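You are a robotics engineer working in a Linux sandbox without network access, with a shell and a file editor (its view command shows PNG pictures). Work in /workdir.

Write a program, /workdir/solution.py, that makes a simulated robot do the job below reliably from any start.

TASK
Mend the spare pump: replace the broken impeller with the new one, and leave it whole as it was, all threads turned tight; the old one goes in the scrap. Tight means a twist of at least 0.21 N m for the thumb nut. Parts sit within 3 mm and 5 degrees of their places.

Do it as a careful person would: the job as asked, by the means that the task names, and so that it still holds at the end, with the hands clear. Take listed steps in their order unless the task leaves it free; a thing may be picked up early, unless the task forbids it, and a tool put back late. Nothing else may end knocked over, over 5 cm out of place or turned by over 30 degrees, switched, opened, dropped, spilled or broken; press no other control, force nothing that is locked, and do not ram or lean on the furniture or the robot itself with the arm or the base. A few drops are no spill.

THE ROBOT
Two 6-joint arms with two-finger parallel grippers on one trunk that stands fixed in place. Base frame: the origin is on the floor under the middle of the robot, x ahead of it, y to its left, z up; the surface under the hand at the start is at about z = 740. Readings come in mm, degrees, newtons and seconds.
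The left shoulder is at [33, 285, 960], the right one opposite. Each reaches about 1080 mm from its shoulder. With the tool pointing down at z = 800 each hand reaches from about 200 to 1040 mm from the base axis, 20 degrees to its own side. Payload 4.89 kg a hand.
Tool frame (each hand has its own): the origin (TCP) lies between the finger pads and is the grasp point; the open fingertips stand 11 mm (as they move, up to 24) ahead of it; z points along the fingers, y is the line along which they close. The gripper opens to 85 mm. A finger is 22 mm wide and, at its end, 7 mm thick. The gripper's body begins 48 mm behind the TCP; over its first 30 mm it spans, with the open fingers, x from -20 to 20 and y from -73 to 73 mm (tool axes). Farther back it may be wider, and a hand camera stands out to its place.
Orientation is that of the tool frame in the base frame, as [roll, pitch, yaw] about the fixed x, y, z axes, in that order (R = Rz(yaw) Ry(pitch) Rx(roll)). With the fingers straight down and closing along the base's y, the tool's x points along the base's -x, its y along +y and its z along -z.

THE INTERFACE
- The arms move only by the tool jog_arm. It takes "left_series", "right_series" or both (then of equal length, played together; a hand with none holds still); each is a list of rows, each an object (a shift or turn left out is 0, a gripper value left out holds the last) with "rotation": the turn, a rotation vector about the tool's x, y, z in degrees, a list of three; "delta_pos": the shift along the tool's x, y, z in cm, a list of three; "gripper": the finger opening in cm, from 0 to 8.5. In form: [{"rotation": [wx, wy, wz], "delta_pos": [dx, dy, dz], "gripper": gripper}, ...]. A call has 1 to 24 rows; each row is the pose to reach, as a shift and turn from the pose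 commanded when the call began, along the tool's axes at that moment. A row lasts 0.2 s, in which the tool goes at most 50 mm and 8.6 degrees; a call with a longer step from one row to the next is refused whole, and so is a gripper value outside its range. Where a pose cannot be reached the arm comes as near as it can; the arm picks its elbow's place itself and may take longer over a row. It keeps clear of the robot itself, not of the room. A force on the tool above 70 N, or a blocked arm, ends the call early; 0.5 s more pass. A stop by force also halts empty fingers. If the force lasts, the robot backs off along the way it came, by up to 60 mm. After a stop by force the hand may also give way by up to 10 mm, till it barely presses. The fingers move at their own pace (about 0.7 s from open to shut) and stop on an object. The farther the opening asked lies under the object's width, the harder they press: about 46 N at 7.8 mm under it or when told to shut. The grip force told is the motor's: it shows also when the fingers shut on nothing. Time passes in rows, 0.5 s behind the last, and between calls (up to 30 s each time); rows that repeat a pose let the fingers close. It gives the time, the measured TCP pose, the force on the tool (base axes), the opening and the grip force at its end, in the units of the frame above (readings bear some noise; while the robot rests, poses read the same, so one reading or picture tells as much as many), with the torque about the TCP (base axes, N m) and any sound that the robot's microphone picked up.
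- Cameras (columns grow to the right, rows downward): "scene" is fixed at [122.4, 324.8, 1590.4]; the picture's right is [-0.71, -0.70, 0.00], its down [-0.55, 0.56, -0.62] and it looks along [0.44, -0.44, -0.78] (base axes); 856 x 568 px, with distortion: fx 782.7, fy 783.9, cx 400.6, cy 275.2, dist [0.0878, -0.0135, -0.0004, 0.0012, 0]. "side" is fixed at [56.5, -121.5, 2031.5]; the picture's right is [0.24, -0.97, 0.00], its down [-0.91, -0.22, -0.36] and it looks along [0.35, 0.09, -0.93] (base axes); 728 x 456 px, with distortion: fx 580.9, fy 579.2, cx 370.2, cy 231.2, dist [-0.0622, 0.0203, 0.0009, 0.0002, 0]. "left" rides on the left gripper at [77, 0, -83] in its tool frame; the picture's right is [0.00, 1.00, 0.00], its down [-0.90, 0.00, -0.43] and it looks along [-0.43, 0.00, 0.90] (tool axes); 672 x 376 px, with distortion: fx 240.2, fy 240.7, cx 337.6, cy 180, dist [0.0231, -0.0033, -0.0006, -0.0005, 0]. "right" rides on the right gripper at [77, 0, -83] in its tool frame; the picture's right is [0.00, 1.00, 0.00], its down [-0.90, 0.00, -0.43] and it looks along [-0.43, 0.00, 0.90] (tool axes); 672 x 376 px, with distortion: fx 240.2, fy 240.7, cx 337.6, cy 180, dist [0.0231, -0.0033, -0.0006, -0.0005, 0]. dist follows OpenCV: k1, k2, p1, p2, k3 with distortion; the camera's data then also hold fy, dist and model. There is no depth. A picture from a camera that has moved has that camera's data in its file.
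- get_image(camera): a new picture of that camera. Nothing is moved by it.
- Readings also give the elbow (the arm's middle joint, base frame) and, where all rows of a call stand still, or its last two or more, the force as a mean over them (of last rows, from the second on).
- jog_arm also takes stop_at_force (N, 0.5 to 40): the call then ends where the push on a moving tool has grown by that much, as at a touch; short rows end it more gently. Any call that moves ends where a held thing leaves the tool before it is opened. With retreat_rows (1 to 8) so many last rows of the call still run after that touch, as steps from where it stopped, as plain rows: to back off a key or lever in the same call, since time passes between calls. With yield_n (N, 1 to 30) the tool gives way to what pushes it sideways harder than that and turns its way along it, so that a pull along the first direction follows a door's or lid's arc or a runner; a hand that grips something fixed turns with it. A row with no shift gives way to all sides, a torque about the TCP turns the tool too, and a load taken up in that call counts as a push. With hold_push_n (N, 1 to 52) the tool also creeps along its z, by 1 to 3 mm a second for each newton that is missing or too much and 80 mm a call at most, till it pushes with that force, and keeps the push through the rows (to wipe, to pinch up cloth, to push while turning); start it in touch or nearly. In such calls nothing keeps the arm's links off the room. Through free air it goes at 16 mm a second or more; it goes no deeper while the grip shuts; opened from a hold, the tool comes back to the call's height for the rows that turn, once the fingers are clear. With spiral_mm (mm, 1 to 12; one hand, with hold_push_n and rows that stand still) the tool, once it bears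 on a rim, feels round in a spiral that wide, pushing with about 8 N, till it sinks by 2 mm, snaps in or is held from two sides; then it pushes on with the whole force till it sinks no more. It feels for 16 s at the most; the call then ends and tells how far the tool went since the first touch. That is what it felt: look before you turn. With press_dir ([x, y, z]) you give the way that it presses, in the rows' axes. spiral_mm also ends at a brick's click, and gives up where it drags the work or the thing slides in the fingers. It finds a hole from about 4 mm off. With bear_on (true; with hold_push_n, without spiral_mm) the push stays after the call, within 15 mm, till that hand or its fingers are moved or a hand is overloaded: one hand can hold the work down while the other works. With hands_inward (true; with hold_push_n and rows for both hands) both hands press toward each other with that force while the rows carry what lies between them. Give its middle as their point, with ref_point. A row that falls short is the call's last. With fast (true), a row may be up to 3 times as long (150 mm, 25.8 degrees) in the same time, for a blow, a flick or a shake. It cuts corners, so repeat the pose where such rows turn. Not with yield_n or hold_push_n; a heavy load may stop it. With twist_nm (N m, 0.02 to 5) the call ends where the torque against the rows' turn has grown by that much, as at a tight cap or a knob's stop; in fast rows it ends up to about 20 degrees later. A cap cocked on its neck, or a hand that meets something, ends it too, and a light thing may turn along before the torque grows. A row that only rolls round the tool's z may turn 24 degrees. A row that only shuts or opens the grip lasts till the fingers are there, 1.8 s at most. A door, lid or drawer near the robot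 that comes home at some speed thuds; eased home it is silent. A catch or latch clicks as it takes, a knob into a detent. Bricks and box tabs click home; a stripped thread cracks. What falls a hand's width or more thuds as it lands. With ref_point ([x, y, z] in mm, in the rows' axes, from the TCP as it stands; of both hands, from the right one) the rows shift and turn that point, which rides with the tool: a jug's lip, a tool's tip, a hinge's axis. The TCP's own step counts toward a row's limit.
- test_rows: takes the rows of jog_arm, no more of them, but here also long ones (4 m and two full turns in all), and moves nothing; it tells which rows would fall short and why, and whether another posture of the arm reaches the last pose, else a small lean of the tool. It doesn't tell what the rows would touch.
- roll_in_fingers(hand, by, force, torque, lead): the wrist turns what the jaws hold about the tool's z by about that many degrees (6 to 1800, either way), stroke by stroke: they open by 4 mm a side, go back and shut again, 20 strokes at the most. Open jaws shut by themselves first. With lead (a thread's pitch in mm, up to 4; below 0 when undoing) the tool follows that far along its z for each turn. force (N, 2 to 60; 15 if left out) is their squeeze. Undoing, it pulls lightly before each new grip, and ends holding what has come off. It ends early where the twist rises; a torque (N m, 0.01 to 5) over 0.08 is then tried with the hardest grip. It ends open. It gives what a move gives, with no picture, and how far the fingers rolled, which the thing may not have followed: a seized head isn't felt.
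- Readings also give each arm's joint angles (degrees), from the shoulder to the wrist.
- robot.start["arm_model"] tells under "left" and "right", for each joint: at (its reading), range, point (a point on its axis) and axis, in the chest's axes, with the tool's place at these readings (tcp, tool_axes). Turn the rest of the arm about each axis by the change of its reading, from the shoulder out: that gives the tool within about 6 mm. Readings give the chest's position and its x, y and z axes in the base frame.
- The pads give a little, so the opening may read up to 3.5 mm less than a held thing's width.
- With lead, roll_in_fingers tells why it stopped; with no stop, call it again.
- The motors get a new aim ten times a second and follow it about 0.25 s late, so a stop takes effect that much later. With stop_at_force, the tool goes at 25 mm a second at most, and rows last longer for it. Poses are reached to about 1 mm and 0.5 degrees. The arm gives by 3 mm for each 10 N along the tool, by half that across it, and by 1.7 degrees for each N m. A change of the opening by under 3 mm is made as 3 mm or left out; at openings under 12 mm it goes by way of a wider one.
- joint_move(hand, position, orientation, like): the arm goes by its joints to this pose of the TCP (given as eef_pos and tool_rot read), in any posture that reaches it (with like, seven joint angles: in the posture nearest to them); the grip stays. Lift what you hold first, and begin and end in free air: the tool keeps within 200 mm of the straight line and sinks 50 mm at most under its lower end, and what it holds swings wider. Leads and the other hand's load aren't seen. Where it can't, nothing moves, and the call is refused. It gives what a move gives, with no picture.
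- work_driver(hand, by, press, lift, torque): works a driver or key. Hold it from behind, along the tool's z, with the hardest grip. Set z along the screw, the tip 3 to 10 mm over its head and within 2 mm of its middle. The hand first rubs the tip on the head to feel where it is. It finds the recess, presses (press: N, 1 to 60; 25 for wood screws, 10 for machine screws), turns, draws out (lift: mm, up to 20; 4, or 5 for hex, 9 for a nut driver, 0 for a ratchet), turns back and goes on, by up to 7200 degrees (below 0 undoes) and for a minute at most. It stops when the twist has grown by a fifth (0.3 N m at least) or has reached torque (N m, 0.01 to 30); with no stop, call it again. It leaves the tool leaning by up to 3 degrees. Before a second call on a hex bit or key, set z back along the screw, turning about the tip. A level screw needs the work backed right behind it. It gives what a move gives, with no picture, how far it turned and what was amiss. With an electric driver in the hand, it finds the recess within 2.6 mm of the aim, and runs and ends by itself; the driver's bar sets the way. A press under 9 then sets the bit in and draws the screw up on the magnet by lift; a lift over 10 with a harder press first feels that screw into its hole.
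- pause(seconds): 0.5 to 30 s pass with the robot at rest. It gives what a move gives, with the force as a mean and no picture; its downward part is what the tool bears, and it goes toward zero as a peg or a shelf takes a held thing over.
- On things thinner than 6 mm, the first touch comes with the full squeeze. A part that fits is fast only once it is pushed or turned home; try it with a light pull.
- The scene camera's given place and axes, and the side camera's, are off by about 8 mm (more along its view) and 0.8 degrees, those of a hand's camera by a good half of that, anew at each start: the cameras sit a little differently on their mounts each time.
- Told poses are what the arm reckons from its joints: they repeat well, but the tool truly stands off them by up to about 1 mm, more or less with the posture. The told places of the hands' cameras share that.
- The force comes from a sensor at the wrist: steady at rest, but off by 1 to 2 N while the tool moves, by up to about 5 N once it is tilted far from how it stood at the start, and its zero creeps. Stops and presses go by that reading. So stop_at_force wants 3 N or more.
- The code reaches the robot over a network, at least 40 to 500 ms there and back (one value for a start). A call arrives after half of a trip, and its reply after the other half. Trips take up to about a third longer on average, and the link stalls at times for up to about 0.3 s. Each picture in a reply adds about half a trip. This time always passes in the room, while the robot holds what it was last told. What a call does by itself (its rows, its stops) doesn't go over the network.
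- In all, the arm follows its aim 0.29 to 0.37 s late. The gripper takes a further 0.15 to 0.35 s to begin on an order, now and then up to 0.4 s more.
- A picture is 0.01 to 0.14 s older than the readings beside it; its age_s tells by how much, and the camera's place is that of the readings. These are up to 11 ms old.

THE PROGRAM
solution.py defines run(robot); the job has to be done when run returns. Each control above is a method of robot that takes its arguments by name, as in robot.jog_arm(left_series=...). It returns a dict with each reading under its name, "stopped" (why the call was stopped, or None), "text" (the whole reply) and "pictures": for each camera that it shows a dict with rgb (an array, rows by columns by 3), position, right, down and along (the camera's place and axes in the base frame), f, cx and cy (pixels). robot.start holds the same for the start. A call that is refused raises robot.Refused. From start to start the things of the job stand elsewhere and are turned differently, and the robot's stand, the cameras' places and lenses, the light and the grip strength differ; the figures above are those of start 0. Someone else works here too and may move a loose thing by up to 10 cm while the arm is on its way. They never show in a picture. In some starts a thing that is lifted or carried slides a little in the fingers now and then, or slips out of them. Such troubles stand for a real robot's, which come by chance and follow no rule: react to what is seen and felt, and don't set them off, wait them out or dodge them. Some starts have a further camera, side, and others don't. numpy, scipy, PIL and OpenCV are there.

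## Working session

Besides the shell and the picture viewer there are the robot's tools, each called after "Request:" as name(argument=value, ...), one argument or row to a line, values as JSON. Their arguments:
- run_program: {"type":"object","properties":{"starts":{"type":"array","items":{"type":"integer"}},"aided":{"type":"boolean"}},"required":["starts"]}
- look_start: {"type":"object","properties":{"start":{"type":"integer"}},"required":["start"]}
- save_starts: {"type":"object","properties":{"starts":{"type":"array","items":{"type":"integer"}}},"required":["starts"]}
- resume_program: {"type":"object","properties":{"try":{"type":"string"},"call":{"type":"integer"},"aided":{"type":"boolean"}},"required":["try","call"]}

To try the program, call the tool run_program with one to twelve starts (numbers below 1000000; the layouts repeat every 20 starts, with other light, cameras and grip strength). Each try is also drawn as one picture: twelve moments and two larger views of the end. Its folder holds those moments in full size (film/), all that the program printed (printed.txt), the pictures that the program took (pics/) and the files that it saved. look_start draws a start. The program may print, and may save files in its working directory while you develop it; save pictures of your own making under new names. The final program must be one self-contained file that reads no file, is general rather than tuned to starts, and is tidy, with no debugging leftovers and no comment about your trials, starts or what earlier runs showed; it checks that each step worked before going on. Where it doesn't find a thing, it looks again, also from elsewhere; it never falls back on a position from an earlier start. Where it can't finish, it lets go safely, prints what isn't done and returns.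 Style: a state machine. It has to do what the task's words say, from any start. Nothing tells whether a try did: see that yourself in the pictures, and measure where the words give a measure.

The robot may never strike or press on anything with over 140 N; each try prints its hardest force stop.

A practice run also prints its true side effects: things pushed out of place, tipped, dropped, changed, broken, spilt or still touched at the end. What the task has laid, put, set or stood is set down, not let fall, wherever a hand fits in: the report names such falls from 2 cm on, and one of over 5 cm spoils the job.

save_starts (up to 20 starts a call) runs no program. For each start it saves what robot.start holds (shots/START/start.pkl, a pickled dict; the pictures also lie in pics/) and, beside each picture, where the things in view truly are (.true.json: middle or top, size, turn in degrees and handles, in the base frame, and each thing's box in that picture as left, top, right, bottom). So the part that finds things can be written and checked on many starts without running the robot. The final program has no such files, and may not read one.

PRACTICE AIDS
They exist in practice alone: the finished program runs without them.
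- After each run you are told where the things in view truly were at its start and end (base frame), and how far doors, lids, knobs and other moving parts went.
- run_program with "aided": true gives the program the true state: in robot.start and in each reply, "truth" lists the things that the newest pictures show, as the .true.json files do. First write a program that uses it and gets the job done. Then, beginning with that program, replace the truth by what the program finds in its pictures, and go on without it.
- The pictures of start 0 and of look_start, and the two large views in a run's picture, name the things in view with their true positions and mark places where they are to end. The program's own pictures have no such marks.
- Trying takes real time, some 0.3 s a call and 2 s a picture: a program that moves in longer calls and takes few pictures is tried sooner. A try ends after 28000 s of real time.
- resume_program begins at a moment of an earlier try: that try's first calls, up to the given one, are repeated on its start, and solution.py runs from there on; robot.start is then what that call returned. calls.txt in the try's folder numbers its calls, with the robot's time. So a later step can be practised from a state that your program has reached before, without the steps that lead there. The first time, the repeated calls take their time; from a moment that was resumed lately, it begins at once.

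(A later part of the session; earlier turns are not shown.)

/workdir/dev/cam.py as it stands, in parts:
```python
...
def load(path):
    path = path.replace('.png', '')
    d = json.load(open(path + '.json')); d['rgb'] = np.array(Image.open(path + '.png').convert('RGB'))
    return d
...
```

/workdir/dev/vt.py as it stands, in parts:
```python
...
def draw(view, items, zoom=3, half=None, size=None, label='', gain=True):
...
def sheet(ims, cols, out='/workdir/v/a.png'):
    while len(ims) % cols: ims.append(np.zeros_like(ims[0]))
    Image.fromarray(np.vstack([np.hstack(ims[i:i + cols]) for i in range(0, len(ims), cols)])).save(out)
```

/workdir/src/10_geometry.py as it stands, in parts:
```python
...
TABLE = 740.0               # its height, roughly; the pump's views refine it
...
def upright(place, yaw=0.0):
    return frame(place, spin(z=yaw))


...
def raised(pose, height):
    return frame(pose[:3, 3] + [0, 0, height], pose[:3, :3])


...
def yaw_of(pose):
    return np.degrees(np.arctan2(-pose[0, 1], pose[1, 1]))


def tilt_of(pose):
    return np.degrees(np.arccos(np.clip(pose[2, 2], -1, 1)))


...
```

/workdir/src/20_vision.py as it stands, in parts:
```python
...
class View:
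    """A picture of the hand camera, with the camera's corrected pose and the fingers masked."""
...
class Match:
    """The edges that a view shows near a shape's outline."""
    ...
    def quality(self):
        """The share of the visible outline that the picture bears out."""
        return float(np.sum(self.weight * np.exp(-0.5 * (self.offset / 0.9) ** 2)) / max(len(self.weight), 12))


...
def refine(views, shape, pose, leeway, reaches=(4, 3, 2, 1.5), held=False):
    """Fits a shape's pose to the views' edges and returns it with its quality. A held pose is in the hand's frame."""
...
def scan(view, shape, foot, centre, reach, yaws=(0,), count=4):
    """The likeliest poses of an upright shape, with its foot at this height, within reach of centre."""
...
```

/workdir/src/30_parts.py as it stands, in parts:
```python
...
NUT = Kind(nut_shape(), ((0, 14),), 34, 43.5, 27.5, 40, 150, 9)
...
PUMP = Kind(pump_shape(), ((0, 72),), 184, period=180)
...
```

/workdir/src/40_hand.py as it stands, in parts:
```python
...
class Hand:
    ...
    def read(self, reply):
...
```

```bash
        if sorted(twists)[-3] < 0.25:
            raise Trouble(f'the {part.name} does not get tight')
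        return self.job_done

    # ------------------------------------------------------------ states: ending

    def finish(self):
        self.look_from(-20, 0, 330)
        print('The pump is mended.')

    def recover(self, trouble):
        print(f'Setback: {trouble}.')
        self.setbacks += 1
        if self.setbacks > 6 or self.part is None:
            return None
        if isinstance(trouble, Slipped):
            self.part.pose = upright([*self.carried()[:2, 3], self.pump[2, 3]], yaw_of(self.carried()))
            self.hold, self.part.where = None, 'lost'
        if self.hold is not None:
            return None
        self.hand.set_fingers(self.part.kind.opening)
        self.hand.go(raised(self.hand.aim, 40), 10)
        return self.grasp if self.part.where == 'seat' else self.locate


def run(robot):
    Mender(robot).run()
EOF
cat > src/00_head.py <<'EOF'
"""Mends the spare pump."""
EOF
python3 - <<'EOF'
s=open('/workdir/src/10_geometry.py').read()
s=s.replace('''from scipy.spatial.transform import Rotation
''','''from scipy.spatial.transform import Rotation

TABLE = 740.0               # its height, roughly; the pump's views refine it
SHOULDER = (33.0, 285.0)    # of the left arm, which does the work
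PITCH = 1.0                 # of the studs
PULL = 3.5                  # the lift that tries a nut's thread
TWIST = 0.32                # aimed at, well over the 0.21 N m asked
''')
s=s.replace('''def carry(pose''','''def apart_from(places, pose):
    return norm(places[..., :2] - pose[:2, 3], axis=-1)


def carry(pose''')
open('/workdir/src/10_geometry.py','w').write(s)
s=open('/workdir/src/30_parts.py').read()
s+='''

def bundle(views, poses, pump):
    """Fits the camera's seat on the hand and the pump's pose to all views, from a first fit in each."""
    x, leeway = np.zeros(12), (6, 6, 6, 1, 1, 1, 20, 20, 2, 0, 0, 10)
    for reach, scales in ((2, (40, 3)), (2, (1,)), (1.5, (1,)), (1.5, (0.8,))):
        matches = [Match(view, PUMP.shape, pose, reach) for view, pose in zip(views, poses)]

        def errors(x):
            return np.concatenate([match.errors(nudged(pump, x[6:]), match.view.told @ nudged(np.eye(4), x[:6]))
                                   for match in matches])
        for scale in scales:
            x = robust_fit(errors, np.concatenate([match.weight for match in matches]), x, leeway, scale)
        for view in views:
            view.correct(nudged(np.eye(4), x[:6]))
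        poses = [nudged(pump, x[6:])] * len(views)
    return nudged(np.eye(4), x[:6]), poses[0]
'''
open('/workdir/src/30_parts.py','w').write(s)
EOF
cat > dev/spy.py <<'EOF'


# ================= development harness (not part of the final program) =================
import pickle, traceback, builtins
_LOG = open('dev.txt', 'w')
def note(*a):
    builtins.print(*a, file=_LOG, flush=True)
def r1(a): return np.round(np.asarray(a, float), 1).tolist()
def show(T): return f'{r1(T[:3, 3])} yaw {yaw_of(T):.1f} tilt {tilt_of(T):.1f}'
_NAMES = ('nut', 'impeller', 'cover', 'strainer', 'tray')
class Spy:
    def __init__(s, robot):
        s._r = robot; s.start = robot.start; s.Refused = robot.Refused; s.n = 0; s.truth = []; s.time = 0; s.rel = None; s.prev = None; s.m = None; s.p = None; s.see(robot.start)
    def near(s, kind, p):
        c = [t for t in s.truth if kind in t['name'] and 'centre' in t]
        return min(c, key=lambda t: norm(np.array(t['centre']) - p)) if c else None
    def see(s, r):
        if 'truth' in r: s.truth = [t for t in r['truth'] if any(n in t['name'] for n in _NAMES) and 'centre' in t]
        if 'left_eef_pos' not in r: return
        s.time = r['time']; p = s.p = np.array(r['left_eef_pos'])
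        if r['stopped'] and 'changed by' not in r['stopped'] and 'torque grew' not in r['stopped']: note('   ##', s.n, r['time'], r['stopped'], p)
        if r.get('heard'): note('   ## heard', s.n, r['time'], r['heard'])
    def __getattr__(s, name):
        def f(**kw):
            r = getattr(s._r, name)(**kw); s.n += 1; s.see(r)
            if name == 'jog_arm' and s.m is not None and s.m.verbose and 'left_series' in kw:
                t = s.near('nut' if s.m.part is None else s.m.key(s.m.part), s.p)
                note('      .', s.n, r['time'], r['left_eef_pos'], 'yaw %.1f' % (wrap(r['left_tool_rot'][2] - 180)), 'F', r['left_wrist_force'], 'T', r['left_torque'][2], 'w', r['left_grip_width'], 'g', r['left_finger_force'], 'STOP' if r['stopped'] else '', t and (t['centre'], t['yaw'], t['tilt']))
            return r
        return f
class Dev(Mender):
    verbose = True
    def __init__(s, robot):
        super().__init__(robot); robot.m = s; s.shots = []; s.state = ''
    def key(s, part): return {'left thumb nut': 'nut', 'right thumb nut': 'nut', 'strainer': 'strainer', 'cover': 'cover'}.get(part.name, part.name)
    def true(s, part, p):
        t = s.robot.near(s.key(part), p)
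        return t and (t['centre'], t['yaw'], t['tilt'])
    def look(s):
        v = super().look(); import inspect
        s.shots.append(dict(n=s.robot.n, state=s.state, by=[f.function for f in inspect.stack()[1:4]], part=s.part and s.part.name, hand=s.hand.pose, opening=s.hand.opening, mount=s.mount, truth=s.robot.truth, pump=s.pump, hold=s.hold, pose=s.part and s.part.pose))
        pickle.dump(s.shots, open('shots.pkl', 'wb'))
        return v
    def sight(s, part, *a, **k):
        p = super().sight(part, *a, **k)
        note('   sight', len(s.shots) - 1, part.name, p is not None and show(p), 'true', s.true(part, (part.pose if p is None else p)[:3, 3]))
        return p
    def gauge(s):
        ok = super().gauge(); c = s.carried()
        note('   gauge', len(s.shots) - 1, ok, s.part.name, show(s.hold), 'w', s.hand.opening, '=> centre', r1(carry(c, [0, 0, s.part.kind.height / 2])), 'yaw %.1f' % yaw_of(c), 'true', s.true(s.part, c[:3, 3]))
        return ok
    def height_off_seat(s, part):
        h = super().height_off_seat(part); note('   off seat', len(s.shots) - 1, h, s.true(part, part.seat[:3, 3])); return h
    def enter(s, pose):
        ok = super().enter(pose); note('   enter', s.part.name, ok, 'rel seat', r1(s.carried()[:3, 3] - s.part.seat[:3, 3])); return ok
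    def recover(s, trouble):
        note('!! SETBACK', s.robot.n, s.robot.time, s.state, s.part and s.part.name, trouble, [(t['name'], t['centre'], t['yaw'], t['tilt']) for t in s.robot.truth])
        return super().recover(trouble)
    def run(s):
        for name in [n for n in STATES if hasattr(s, n)]:
            def wrapped(name=name, f=getattr(s, name)):
                s.state = name; note(f'{s.robot.n} {s.robot.time} {name} {s.part and s.part.name}')
                out = f()
                if name == 'calibrate': note('   pump', show(s.pump), 'mount', r1(s.mount[:3, 3]), np.round(Rotation.from_matrix(s.mount[:3, :3]).as_rotvec(degrees=True), 2), 'true', s.robot.near('cover', s.pump[:3, 3]))
                if name == 'next_job' and s.goal == 'table': note('   spot', r1(s.spot[:2, 3] - s.pump[:2, 3]))
                return out
            setattr(s, name, wrapped)
        super().run()
STATES = 'find_pump calibrate survey next_job locate grasp unscrew lift lay_down scrap fit press_home check_seat screw_on tighten finish'.split()
def run(robot):
    try: Dev(Spy(robot)).run()
    except Exception:
        note(traceback.format_exc()); print(traceback.format_exc()[-600:])
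EOF
cat > dev/mk.sh <<'EOF'
#!/bin/bash
cd /workdir; cat src/*.py > solution.py
[ "$1" = dev ] && cat dev/spy.py >> solution.py
[ -n "$2" ] && cat "$2" >> solution.py
python3 -c "import ast;ast.parse(open('solution.py').read())" && python3 -c "exec(open('solution.py').read().replace(\"open('dev.txt', 'w')\",'None'))" && wc -l solution.py
EOF
chmod +x dev/mk.sh; dev/mk.sh dev
```

```text
1181 solution.py
```

Request:
run_program(
  starts=[0,2],
  aided=true,
)

```text
start 0: the program ran to its end; ended at 295 s after 170 calls; force stops 1, the hardest at 70 N; side effects: none; picture: runs/016_start0/film.png
truly, at the start (base frame, mm): new impeller middle [575.0, 165.0, 754.0], turned 178.0 degrees; pump cover middle [520.0, 10.0, 890.0], turned -90.0 degrees; intake strainer middle [520.0, 10.0, 897.0], turned -90.0 degrees; thumb nut middle [520.0, 66.0, 907.0], turned -90.0 degrees; thumb nut middle [520.0, -46.0, 907.0], turned -90.0 degrees; scrap top [525.0, -182.0, 744.0], turned -107.0 degrees; scrap tray middle [525.0, -182.0, 752.0], turned -107.0 degrees; red two-by-two brick middle [541.0, -299.0, 752.0], turned 91.0 degrees; black round brick middle [536.0, -354.0, 752.0], turned 87.0 degrees; white two-by-two building plate middle [426.0, -303.0, 745.0], turned 91.0 degrees; yellow two-by-ten building plate middle [483.0, -367.0, 745.0], turned -88.0 degrees; black round brick middle [425.0, -361.0, 752.0], turned 85.0 degrees; leaflet middle [760.0, -80.0, 873.0], turned -89.0 degrees; green two-by-four brick middle [368.0, -318.0, 752.0], turned -89.0 degrees; black two-by-two brick middle [543.0, -405.0, 752.0], turned 92.0 degrees; blue two-by-two sloped brick middle [425.0, -419.0, 752.0], turned -89.0 degrees
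truly, at the end (base frame, mm): new impeller middle [575.0, 165.0, 754.0], turned 178.0 degrees; pump cover middle [520.0, 10.0, 891.0], turned -90.0 degrees; intake strainer middle [520.0, 10.0, 897.0], turned -90.0 degrees; thumb nut middle [408.0, -110.0, 757.0], turned -128.0 degrees; thumb nut middle [520.0, -46.0, 908.0], turned -170.0 degrees; scrap top [525.0, -182.0, 744.0], turned -107.0 degrees; leaflet middle [760.0, -80.0, 873.0], turned -89.0 degrees; white two-by-three brick middle [367.0, -443.0, 752.0], turned -87.0 degrees; blue two-by-two sloped brick middle [425.0, -419.0, 752.0], turned -89.0 degrees; orange round brick middle [358.0, -385.0, 752.0], turned 96.0 degrees; grey base plate middle [451.0, -623.0, 745.0], turned 90.0 degrees; scrap tray middle [525.0, -182.0, 752.0], turned -107.0 degrees; black round brick middle [425.0, -361.0, 752.0], turned 85.0 degrees; yellow two-by-two brick middle [545.0, -462.0, 752.0], turned -89.0 degrees; yellow two-by-ten building plate middle [483.0, -367.0, 745.0], turned -88.0 degrees; black two-by-two brick middle [543.0, -405.0, 752.0], turned 92.0 degrees
left thumb nut: table
Setback: the part left the fingers.
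Setback: the right thumb nut is not to be seen.
Setback: the hand was stopped on its way: stopped in row 4 (left hand): the force on the tool passed its limit at 70 N (the readings are from after the stop); the commanded pose is now the measured one.
Setback: the right thumb nut is not to be seen.
Setback: the right thumb nut is not to be seen.
Setback: the right thumb nut is not to be seen.
Setback: the right thumb nut is not to be seen.

start 2: the program ran to its end; ended at 32 s after 16 calls; force stops 0; side effects: none; picture: runs/016_start2/film.png
truly, at the start (base frame, mm): new impeller middle [311.0, 188.0, 754.0], turned 123.0 degrees; pump cover middle [420.0, 10.0, 890.0], turned -90.0 degrees; intake strainer middle [420.0, 10.0, 897.0], turned -90.0 degrees; thumb nut middle [420.0, 66.0, 907.0], turned -90.0 degrees; thumb nut middle [420.0, -46.0, 907.0], turned -90.0 degrees; scrap top [484.0, -190.0, 744.0], turned -92.0 degrees; leaflet middle [666.0, -135.0, 873.0], turned -89.0 degrees; scrap tray middle [484.0, -190.0, 752.0], turned -92.0 degrees; red two-by-two brick middle [441.0, -299.0, 752.0], turned 91.0 degrees; black round brick middle [436.0, -354.0, 752.0], turned 87.0 degrees; black two-by-two brick middle [443.0, -405.0, 752.0], turned 92.0 degrees; yellow two-by-ten building plate middle [383.0, -367.0, 745.0], turned -88.0 degrees; white two-by-two building plate middle [326.0, -303.0, 745.0], turned 91.0 degrees; black round brick middle [325.0, -361.0, 752.0], turned 85.0 degrees; yellow two-by-two brick middle [445.0, -462.0, 752.0], turned -89.0 degrees; green two-by-four brick middle [268.0, -318.0, 752.0], turned -89.0 degrees
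truly, at the end (base frame, mm): new impeller middle [311.0, 188.0, 754.0], turned 123.0 degrees; pump cover middle [420.0, 10.0, 890.0], turned -90.0 degrees; intake strainer middle [420.0, 10.0, 897.0], turned -90.0 degrees; thumb nut middle [420.0, 66.0, 907.0], turned -90.0 degrees; thumb nut middle [420.0, -46.0, 907.0], turned -90.0 degrees; scrap top [484.0, -190.0, 744.0], turned -92.0 degrees; scrap tray middle [484.0, -190.0, 752.0], turned -92.0 degrees; leaflet middle [666.0, -135.0, 873.0], turned -89.0 degrees; yellow two-by-two brick middle [445.0, -462.0, 752.0], turned -89.0 degrees; blue two-by-two sloped brick middle [325.0, -419.0, 752.0], turned -89.0 degrees; grey base plate middle [351.0, -623.0, 745.0], turned 90.0 degrees; black two-by-two brick middle [443.0, -405.0, 752.0], turned 92.0 degrees; red two-by-two brick middle [441.0, -299.0, 752.0], turned 91.0 degrees; white two-by-three brick middle [267.0, -443.0, 752.0], turned -87.0 degrees; black round brick middle [325.0, -361.0, 752.0], turned 85.0 degrees; yellow two-by-ten building plate middle [383.0, -367.0, 745.0], turned -88.0 degrees
Setback: the pump was not seen well enough.
```

```bash
cd /workdir; ls runs/016_start0; cut -c1-210 runs/016_start0/dev.txt | grep -v '^      \.' | head -40; echo; grep -n -B14 -A6 'SETBACK' runs/016_start0/dev.txt | cut -c1-200 | head -70; cat runs/016_start2/dev.txt | cut -c1-200
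```

```text
calls.txt
dev.txt
film
film.png
pics
printed.txt
shots.pkl
solution.py
0 0.0 find_pump None
3 4.8 calibrate None
   pump [519.9, 9.8, 739.8] yaw -0.2 tilt 0.0 mount [-3.3, -2.6, -6.2] [-0.24 -0.29  0.18] true {'name': 'pump cover', 'centre': [520.0, 10.0, 890.0], 'size': [136.0, 136.0, 21.0], 'yaw': -90.0, 'tilt': 0, 'foo
16 28.9 survey None
   sight 9 new impeller [575.5, 164.6, 739.6] yaw -0.0 tilt 0.0 true ([575.0, 165.0, 754.0], 178.0, 0)
   sight 10 scrap tray [524.8, -180.7, 739.7] yaw -17.2 tilt 0.0 true ([525.0, -182.0, 752.0], -107.0, 0)
24 38.7 next_job None
   spot [-112.0, -120.0]
28 43.6 grasp left thumb nut
31 49.8 unscrew left thumb nut
54 124.6 lift left thumb nut
55 126.5 lay_down left thumb nut
   gauge 13 True left thumb nut [-0.9, -0.3, -43.2] yaw -0.0 tilt 0.6 w 27.6 => centre [407.2, -110.7, 802.6] yaw -0.2 true ([407.0, -111.0, 802.0], -128.0, 0)
   sight 14 left thumb nut [408.0, -110.3, 739.9] yaw -0.0 tilt 0.0 true ([408.0, -110.0, 757.0], -128.0, 0)
65 144.0 next_job left thumb nut
   spot [-176.0, 96.0]
70 150.5 grasp right thumb nut
73 157.0 unscrew right thumb nut
75 164.5 lift right thumb nut
76 166.3 lay_down right thumb nut
   ## 77 167.4 stopped in row 3 (left hand): the held thing left the tool; the commanded pose is now the measured one [519.4 -46.2 982.7]
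!! SETBACK 77 167.4 lay_down right thumb nut the part left the fingers [('new impeller', [575.0, 165.0, 754.0], 178.0, 0), ('pump cover', [520.0, 10.0, 891.0], -90.0, 0), ('intake strainer', [520.0, 10.0, 897.0
79 170.9 locate right thumb nut
   sight 17 right thumb nut False true ([408.0, -110.0, 757.0], -128.0, 0)
   sight 18 right thumb nut False true ([408.0, -110.0, 757.0], -128.0, 0)
   sight 19 right thumb nut False true ([408.0, -110.0, 757.0], -128.0, 0)
   sight 20 right thumb nut False true ([408.0, -110.0, 757.0], -128.0, 0)
   sight 21 right thumb nut False true ([408.0, -110.0, 757.0], -128.0, 0)
   sight 22 right thumb nut False true ([408.0, -110.0, 757.0], -128.0, 0)
   sight 23 right thumb nut False true ([408.0, -110.0, 757.0], -128.0, 0)
!! SETBACK 93 191.3 locate right thumb nut the right thumb nut is not to be seen [('new impeller', [575.0, 165.0, 754.0], 178.0, 0), ('pump cover', [520.0, 10.0, 891.0], -90.0, 0), ('intake strainer', [520.0, 1
95 194.6 locate right thumb nut
   sight 24 right thumb nut False true ([408.0, -110.0, 757.0], -128.0, 0)
   sight 25 right thumb nut False true ([408.0, -110.0, 757.0], -128.0, 0)
   sight 26 right thumb nut False true ([408.0, -110.0, 757.0], -128.0, 0)
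   sight 27 right thumb nut [567.0, 9.1, 739.8] yaw 115.1 tilt 0.0 true ([520.0, -46.0, 908.0], -170.0, 0)
   ## 105 208.1 stopped in row 4 (left hand): the force on the tool passed its limit at 70 N (the readings are from after the stop); the commanded pose is now the measured one [567.8   8.8 907.1]
!! SETBACK 105 208.1 locate right thumb nut the hand was stopped on its way: stopped in row 4 (left hand): the force on the tool passed its limit at 70 N (the readings are from after the stop); the commanded po
107 210.9 locate right thumb nut
   sight 28 right thumb nut False true ([520.0, -46.0, 908.0], -170.0, 0)

67-      . 69 150.5 [449.2, 179.8, 1079.5] yaw 0.2 F [-0.1, -0.5, 0.1] T -0.01 w 40.2 g 0.0  ([520.0, -46.0, 907.0], -90.0, 0)
68-   spot [-176.0, 96.0]
69-70 150.5 grasp right thumb nut
70-      . 71 153.2 [519.2, -46.2, 969.2] yaw -0.3 F [0.5, -0.1, 0.4] T 0.0 w 40.2 g 0.1  ([520.0, -46.0, 907.0], -90.0, 0)
71-      . 72 154.4 [519.3, -46.3, 963.4] yaw -0.3 F [0.1, -0.5, 0.7] T -0.02 w 40.2 g 0.1  ([520.0, -46.0, 907.0], -90.0, 0)
72-      . 73 157.0 [519.3, -45.9, 933.4] yaw -0.3 F [-0.1, -0.2, 0.9] T 0.0 w 40.2 g 0.2  ([520.0, -46.0, 907.0], -90.0, 0)
73-73 157.0 unscrew right thumb nut
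74-      . 74 159.8 [519.4, -46.1, 934.0] yaw -165.0 F [0.4, -0.3, 0.1] T -0.01 w 40.2 g 0.0  ([520.0, -46.0, 907.0], -90.0, 0)
75-      . 75 164.5 [519.8, -45.2, 934.9] yaw 115.2 F [3.0, 1.2, -3.5] T -0.04 w 26.9 g 36.1  ([520.0, -46.0, 908.0], -170.0, 0)
76-75 164.5 lift right thumb nut
77-      . 76 166.3 [519.7, -44.9, 938.6] yaw 115.3 F [6.0, -0.6, -28.4] T -0.02 w 26.9 g 36.1  ([520.0, -46.0, 908.0], -170.0, 0)
78-76 166.3 lay_down right thumb nut
79-   ## 77 167.4 stopped in row 3 (left hand): the held thing left the tool; the commanded pose is now the measured one [519.4 -46.2 982.7]
80-      . 77 167.4 [519.4, -46.2, 982.7] yaw 115.1 F [0.4, -0.6, -0.3] T -0.02 w 18.5 g 0.1 STOP ([520.0, -46.0, 908.0], -170.0, 0)
81:!! SETBACK 77 167.4 lay_down right thumb nut the part left the fingers [('new impeller', [575.0, 165.0, 754.0], 178.0, 0), ('pump cover', [520.0, 10.0, 891.0], -90.0, 0), ('intake strainer', [520.0
82-      . 78 169.1 [519.4, -45.8, 982.7] yaw 115.0 F [0.3, -0.4, 0.1] T -0.01 w 40.2 g 0.1  ([520.0, -46.0, 908.0], -170.0, 0)
83-      . 79 170.9 [519.7, -45.8, 1022.5] yaw 115.0 F [0.1, -0.6, 0.1] T -0.02 w 40.2 g 0.0  ([520.0, -46.0, 908.0], -170.0, 0)
84-79 170.9 locate right thumb nut
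85-      . 80 175.0 [559.6, -46.2, 989.7] yaw 0.0 F [0.1, -0.1, 0.4] T 0.0 w 40.2 g 0.0  ([520.0, -46.0, 908.0], -170.0, 0)
86-   sight 17 right thumb nut False true ([408.0, -110.0, 757.0], -128.0, 0)
87-      . 82 177.7 [479.9, 180.0, 1069.7] yaw 0.1 F [0.7, -0.4, 0.6] T 0.0 w 40.2 g 0.0  ([520.0, -46.0, 908.0], -170.0, 0)
88-   sight 18 right thumb nut False true ([408.0, -110.0, 757.0], -128.0, 0)
89-      . 84 180.0 [449.6, 9.9, 1069.8] yaw 0.1 F [0.2, 0.3, -0.3] T 0.0 w 40.2 g 0.1  ([520.0, -46.0, 908.0], -170.0, 0)
90-   sight 19 right thumb nut False true ([408.0, -110.0, 757.0], -128.0, 0)
91-      . 86 182.4 [499.4, -170.6, 1069.4] yaw 0.1 F [-0.3, 0.2, 0.1] T -0.01 w 40.2 g 0.0  ([520.0, -46.0, 908.0], -170.0, 0)
92-   sight 20 right thumb nut False true ([408.0, -110.0, 757.0], -128.0, 0)
93-      . 88 185.6 [640.3, 180.3, 1069.7] yaw 0.1 F [0.8, -0.7, 0.4] T 0.0 w 40.2 g 0.1  ([520.0, -46.0, 908.0], -170.0, 0)
94-   sight 21 right thumb nut False true ([408.0, -110.0, 757.0], -128.0, 0)
95-      . 90 188.8 [618.6, -170.3, 1069.4] yaw 0.1 F [0.3, 0.0, 0.5] T -0.01 w 40.2 g 0.1  ([520.0, -46.0, 908.0], -170.0, 0)
96-   sight 22 right thumb nut False true ([408.0, -110.0, 757.0], -128.0, 0)
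97-      . 92 191.3 [649.8, 9.7, 1069.2] yaw 0.1 F [0.4, -0.3, 0.7] T -0.01 w 40.2 g 0.0  ([520.0, -46.0, 908.0], -170.0, 0)
98-   sight 23 right thumb nut False true ([408.0, -110.0, 757.0], -128.0, 0)
99:!! SETBACK 93 191.3 locate right thumb nut the right thumb nut is not to be seen [('new impeller', [575.0, 165.0, 754.0], 178.0, 0), ('pump cover', [520.0, 10.0, 891.0], -90.0, 0), ('intake straine
100-      . 94 192.7 [649.8, 9.4, 1069.1] yaw 0.1 F [0.2, -0.2, 0.4] T -0.01 w 40.2 g 0.2  ([520.0, -46.0, 908.0], -170.0, 0)
101-      . 95 194.6 [649.9, 9.3, 1109.0] yaw 0.1 F [0.4, -0.4, 0.4] T -0.02 w 40.2 g 0.0  ([520.0, -46.0, 908.0], -170.0, 0)
102-95 194.6 locate right thumb nut
103-      . 96 196.6 [559.6, -46.5, 989.9] yaw -0.3 F [0.3, 0.0, 0.3] T 0.0 w 40.2 g 0.1  ([520.0, -46.0, 908.0], -170.0, 0)
104-   sight 24 right thumb nut False true ([408.0, -110.0, 757.0], -128.0, 0)
105-      . 98 199.3 [480.6, 180.0, 1070.2] yaw -0.4 F [0.5, -0.5, 0.1] T -0.02 w 40.2 g 0.0  ([520.0, -46.0, 908.0], -170.0, 0)
106-   sight 25 right thumb nut False true ([408.0, -110.0, 757.0], -128.0, 0)
107-      . 100 201.6 [450.3, 10.0, 1070.0] yaw 0.1 F [0.4, 0.3, 0.3] T 0.0 w 40.2 g 0.0  ([520.0, -46.0, 908.0], -170.0, 0)
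108-   sight 26 right thumb nut False true ([408.0, -110.0, 757.0], -128.0, 0)
109-      . 102 204.2 [499.7, -169.9, 1069.5] yaw 0.1 F [-0.1, 0.0, 0.3] T -0.01 w 40.2 g 0.1  ([520.0, -46.0, 908.0], -170.0, 0)
110-   sight 27 right thumb nut [567.0, 9.1, 739.8] yaw 115.1 tilt 0.0 true ([520.0, -46.0, 908.0], -170.0, 0)
111-      . 104 206.7 [567.3, 9.4, 968.9] yaw 0.1 F [0.4, -0.9, -0.4] T -0.01 w 40.2 g 0.1  ([520.0, -46.0, 908.0], -170.0, 0)
112-   ## 105 208.1 stopped in row 4 (left hand): the force on the tool passed its limit at 70 N (the readings are from after the stop); the commanded pose is now the measured one [567.8   8.8 907.1]
113-      . 105 208.1 [567.8, 8.8, 907.1] yaw 0.1 F [-0.4, 0.6, 4.1] T -0.01 w 40.2 g 0.4 STOP ([520.0, -46.0, 908.0], -170.0, 0)
114:!! SETBACK 105 208.1 locate right thumb nut the hand was stopped on its way: stopped in row 4 (left hand): the force on the tool passed its limit at 70 N (the readings are from after the stop); th
115-      . 106 209.1 [567.8, 8.8, 907.1] yaw 0.1 F [-0.2, 0.7, 3.8] T -0.01 w 40.2 g 0.1  ([520.0, -46.0, 908.0], -170.0, 0)
116-      . 107 210.9 [567.4, 8.8, 946.1] yaw 0.1 F [0.6, -0.2, 0.3] T -0.01 w 40.2 g 0.0  ([520.0, -46.0, 908.0], -170.0, 0)
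117-107 210.9 locate right thumb nut
118-      . 108 212.2 [567.4, 8.6, 968.6] yaw 0.1 F [0.3, 0.1, 0.3] T 0.0 w 40.2 g 0.0  ([520.0, -46.0, 908.0], -170.0, 0)
119-      . 109 213.4 [606.8, 9.0, 989.9] yaw 0.0 F [0.2, -0.3, 0.2] T -0.01 w 40.2 g 0.1  ([520.0, -46.0, 908.0], -170.0, 0)
120-   sight 28 right thumb nut False true ([520.0, -46.0, 908.0], -170.0, 0)
121-      . 111 216.1 [480.2, 179.4, 1069.8] yaw 0.0 F [0.4, 0.1, 0.1] T -0.01 w 40.2 g 0.1  ([520.0, -46.0, 908.0], -170.0, 0)
122-   sight 29 right thumb nut False true ([520.0, -46.0, 908.0], -170.0, 0)
123-      . 113 218.4 [449.7, 9.2, 1069.5] yaw 0.0 F [0.0, -0.1, 0.1] T 0.01 w 40.2 g 0.0  ([520.0, -46.0, 908.0], -170.0, 0)
124-   sight 30 right thumb nut False true ([520.0, -46.0, 908.0], -170.0, 0)
125-      . 115 220.9 [499.7, -169.8, 1069.3] yaw 0.0 F [0.1, 0.0, 0.1] T 0.0 w 40.2 g 0.1  ([520.0, -46.0, 908.0], -170.0, 0)
126-   sight 31 right thumb nut False true ([520.0, -46.0, 908.0], -170.0, 0)
127-      . 117 224.1 [640.4, 179.9, 1070.1] yaw 0.0 F [0.1, -0.4, 0.5] T -0.01 w 40.2 g 0.0  ([520.0, -46.0, 908.0], -170.0, 0)
128-   sight 32 right thumb nut False true ([520.0, -46.0, 908.0], -170.0, 0)
129-      . 119 227.3 [619.7, -170.9, 1069.6] yaw 0.0 F [0.3, -0.2, 0.0] T -0.02 w 40.2 g 0.1  ([520.0, -46.0, 908.0], -170.0, 0)
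130-   sight 33 right thumb nut False true ([520.0, -46.0, 908.0], -170.0, 0)
131-      . 121 229.9 [650.0, 10.3, 1069.7] yaw 0.0 F [0.2, -0.8, 0.6] T -0.02 w 40.2 g 0.1  ([520.0, -46.0, 908.0], -170.0, 0)
132-   sight 34 right thumb nut False true ([520.0, -46.0, 908.0], -170.0, 0)
133:!! SETBACK 122 229.9 locate right thumb nut the right thumb nut is not to be seen [('new impeller', [575.0, 165.0, 754.0], 178.0, 0), ('pump cover', [520.0, 10.0, 891.0], -90.0, 0), ('intake strai
134-      . 123 231.3 [650.0, 10.0, 1069.7] yaw 0.0 F [0.3, -0.7, 0.5] T -0.02 w 40.2 g 0.0  ([520.0, -46.0, 908.0], -170.0, 0)
135-      . 124 233.2 [649.7, 10.0, 1110.1] yaw 0.0 F [0.3, -0.5, -0.1] T -0.01 w 40.2 g 0.0  ([520.0, -46.0, 908.0], -170.0, 0)
136-124 233.2 locate right thumb nut
0 0.0 find_pump None
      . 2 5.3 [469.5, 20.3, 1159.4] yaw -0.2 F [-0.2, 0.4, 0.4] T 0.0 w 85.2 g 0.1  ([420.0, 66.0, 907.0], -90.0, 0)
3 5.3 calibrate None
      . 4 8.1 [421.0, 14.5, 1069.9] yaw -0.2 F [-0.2, 0.8, -0.1] T 0.03 w 85.2 g 0.1  ([420.0, 66.0, 907.0], -90.0, 0)
      . 6 10.7 [361.6, 14.1, 980.5] yaw 0.2 F [0.7, -0.2, 0.6] T 0.04 w 85.2 g 0.1  ([420.0, 66.0, 907.0], -90.0, 0)
      . 8 15.0 [421.3, 13.8, 985.1] yaw 84.9 F [-0.8, -0.2, -0.4] T 0.01 w 85.2 g 0.0  ([420.0, 66.0, 907.0], -90.0, 0)
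      . 10 20.7 [421.2, 14.6, 985.1] yaw -80.8 F [0.1, 0.5, -0.4] T 0.0 w 85.2 g 0.0  ([420.0, 66.0, 907.0], -90.0, 0)
      . 11 23.9 [421.3, 14.5, 985.1] yaw -160.0 F [-0.3, 0.1, -0.1] T 0.01 w 85.2 g 0.1  ([420.0, 66.0, 907.0], -90.0, 0)
      . 13 27.9 [421.3, 14.5, 985.0] yaw -79.9 F [-0.2, 0.1, -0.2] T 0.01 w 85.2 g 0.1  ([420.0, 66.0, 907.0], -90.0, 0)
      . 15 31.6 [421.3, 14.5, 985.1] yaw 0.2 F [0.0, 0.2, -0.3] T 0.02 w 85.2 g 0.1  ([420.0, 66.0, 907.0], -90.0, 0)
!! SETBACK 16 31.6 calibrate None the pump was not seen well enough [('new impeller', [311.0, 188.0, 754.0], 123.0, 0), ('pump cover', [420.0, 10.0, 890.0], -90.0, 0), ('intake strainer', [420.0, 10.0
```

```bash
cd /workdir; cat > dev/vt.py.new <<'EOF'
import sys, json, pickle, glob, time, os
sys.path.insert(0, '/workdir/dev')
from PIL import Image
from cam import load
for f in sorted(glob.glob('/workdir/src/*.py')): exec(compile(open(f).read(), f, 'exec'))
_cache = {}
def shots(run):
    if run not in _cache:
        S = pickle.load(open(f'/workdir/runs/{run}/shots.pkl', 'rb'))
        files = sorted([f for f in glob.glob(f'/workdir/runs/{run}/pics/*_left.png')], key=lambda f: int(os.path.basename(f).split('_')[0]))[1:]
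        for i, (s, f) in enumerate(zip(S, files)): s['file'] = f; s['i'] = i; s['run'] = run
        _cache[run] = [s for s in S if 'file' in s]
    return _cache[run]
def view_of(s, mount=None):
    return View(load(s['file']), s['hand'], s['opening'], s['mount'] if mount is None else mount)
def r1(a, n=1): return np.round(np.asarray(a, float), n).tolist()
def show(T): return f'{r1(T[:3, 3])} yaw {yaw_of(T):.1f} tilt {tilt_of(T):.1f}'
EOF
sed -n '/^def draw/,$p' dev/vt.py >> dev/vt.py.new; sed -n '/^NOM/,/^def draw/p' dev/vt.py | head -n -1 >> dev/vt.py.new; mv dev/vt.py.new dev/vt.py
cat > dev/t5.py <<'EOF'
from vt import *
ims = []
S = shots('016_start2'); P = S[-1]['pump']
for s in S[1:]:
    v = view_of(s)
    g = scan(v, PUMP.shape, TABLE, P[:2, 3], 30, yaw_of(P) + np.array([0, 3, -3]), 1)[0]
    fits = [refine([v], PUMP.shape, raised(g, z), (8, 8, 8, 0.5, 0.5, 3), (5, 4, 3, 2, 1.5)) for z in (0, 7, -7)]
    print(show(g), [(show(p), round(q, 2)) for p, q in fits], v.grain)
    p, q = max(fits, key=lambda f: f[1])
    ims.append(draw(v, [(PUMP.shape, p)], size=480, label='%.2f' % q))
s = shots('016_start0')[27]; v = view_of(s); p = upright([567, 9.1, 739.8]); print(Match(v, NUT.shape, p, 2).quality())
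ims.append(draw(v, [(NUT.shape, p)], zoom=6, half=50, size=480))
sheet(ims, 4)
EOF
python3 dev/t5.py
```

```text
[419.3, 14.4, 740.0] yaw -0.1 tilt 0.0 [('[421.8, 14.7, 728.3] yaw -0.1 tilt 0.3', 0.82), ('[421.7, 14.7, 728.4] yaw -0.1 tilt 0.3', 0.82), ('[421.8, 14.7, 728.3] yaw -0.1 tilt 0.3', 0.82)] 2.1203349590301515
[412.9, 10.3, 740.0] yaw -0.1 tilt 0.0 [('[414.3, 10.3, 739.4] yaw 1.1 tilt 0.1', 0.33), ('[417.4, 9.5, 743.0] yaw 1.6 tilt 0.2', 0.26), ('[412.0, 10.3, 737.7] yaw -3.3 tilt 0.1', 0.24)] 2.29423246383667
[416.9, 4.6, 740.0] yaw -0.1 tilt 0.0 [('[416.0, 4.5, 739.9] yaw -0.1 tilt 0.3', 0.34), ('[416.1, 4.4, 740.1] yaw -0.1 tilt 0.2', 0.34), ('[415.9, 4.6, 739.8] yaw -0.2 tilt 0.3', 0.35)] 1.8102683782577516
[421.1, 11.6, 740.0] yaw 2.9 tilt 0.0 [('[418.0, 6.2, 728.7] yaw -0.0 tilt 0.1', 0.81), ('[419.6, 8.5, 731.7] yaw 0.9 tilt 0.4', 0.52), ('[418.0, 6.2, 728.7] yaw -0.0 tilt 0.1', 0.81)] 1.9603904247283936
[422.5, 17.2, 740.0] yaw -0.1 tilt 0.0 [('[422.3, 17.5, 739.5] yaw -0.4 tilt 0.1', 0.36), ('[422.4, 17.5, 739.6] yaw -0.4 tilt 0.0', 0.36), ('[422.4, 17.4, 739.5] yaw -0.4 tilt 0.1', 0.36)] 1.8422759532928468
[416.9, 17.2, 740.0] yaw -0.1 tilt 0.0 [('[422.0, 14.1, 729.3] yaw -0.0 tilt 0.2', 0.76), ('[418.2, 19.4, 739.9] yaw -0.6 tilt 0.2', 0.33), ('[421.7, 14.2, 729.9] yaw 0.3 tilt 0.1', 0.63)] 2.064941382408142
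0.5451246388590154
```

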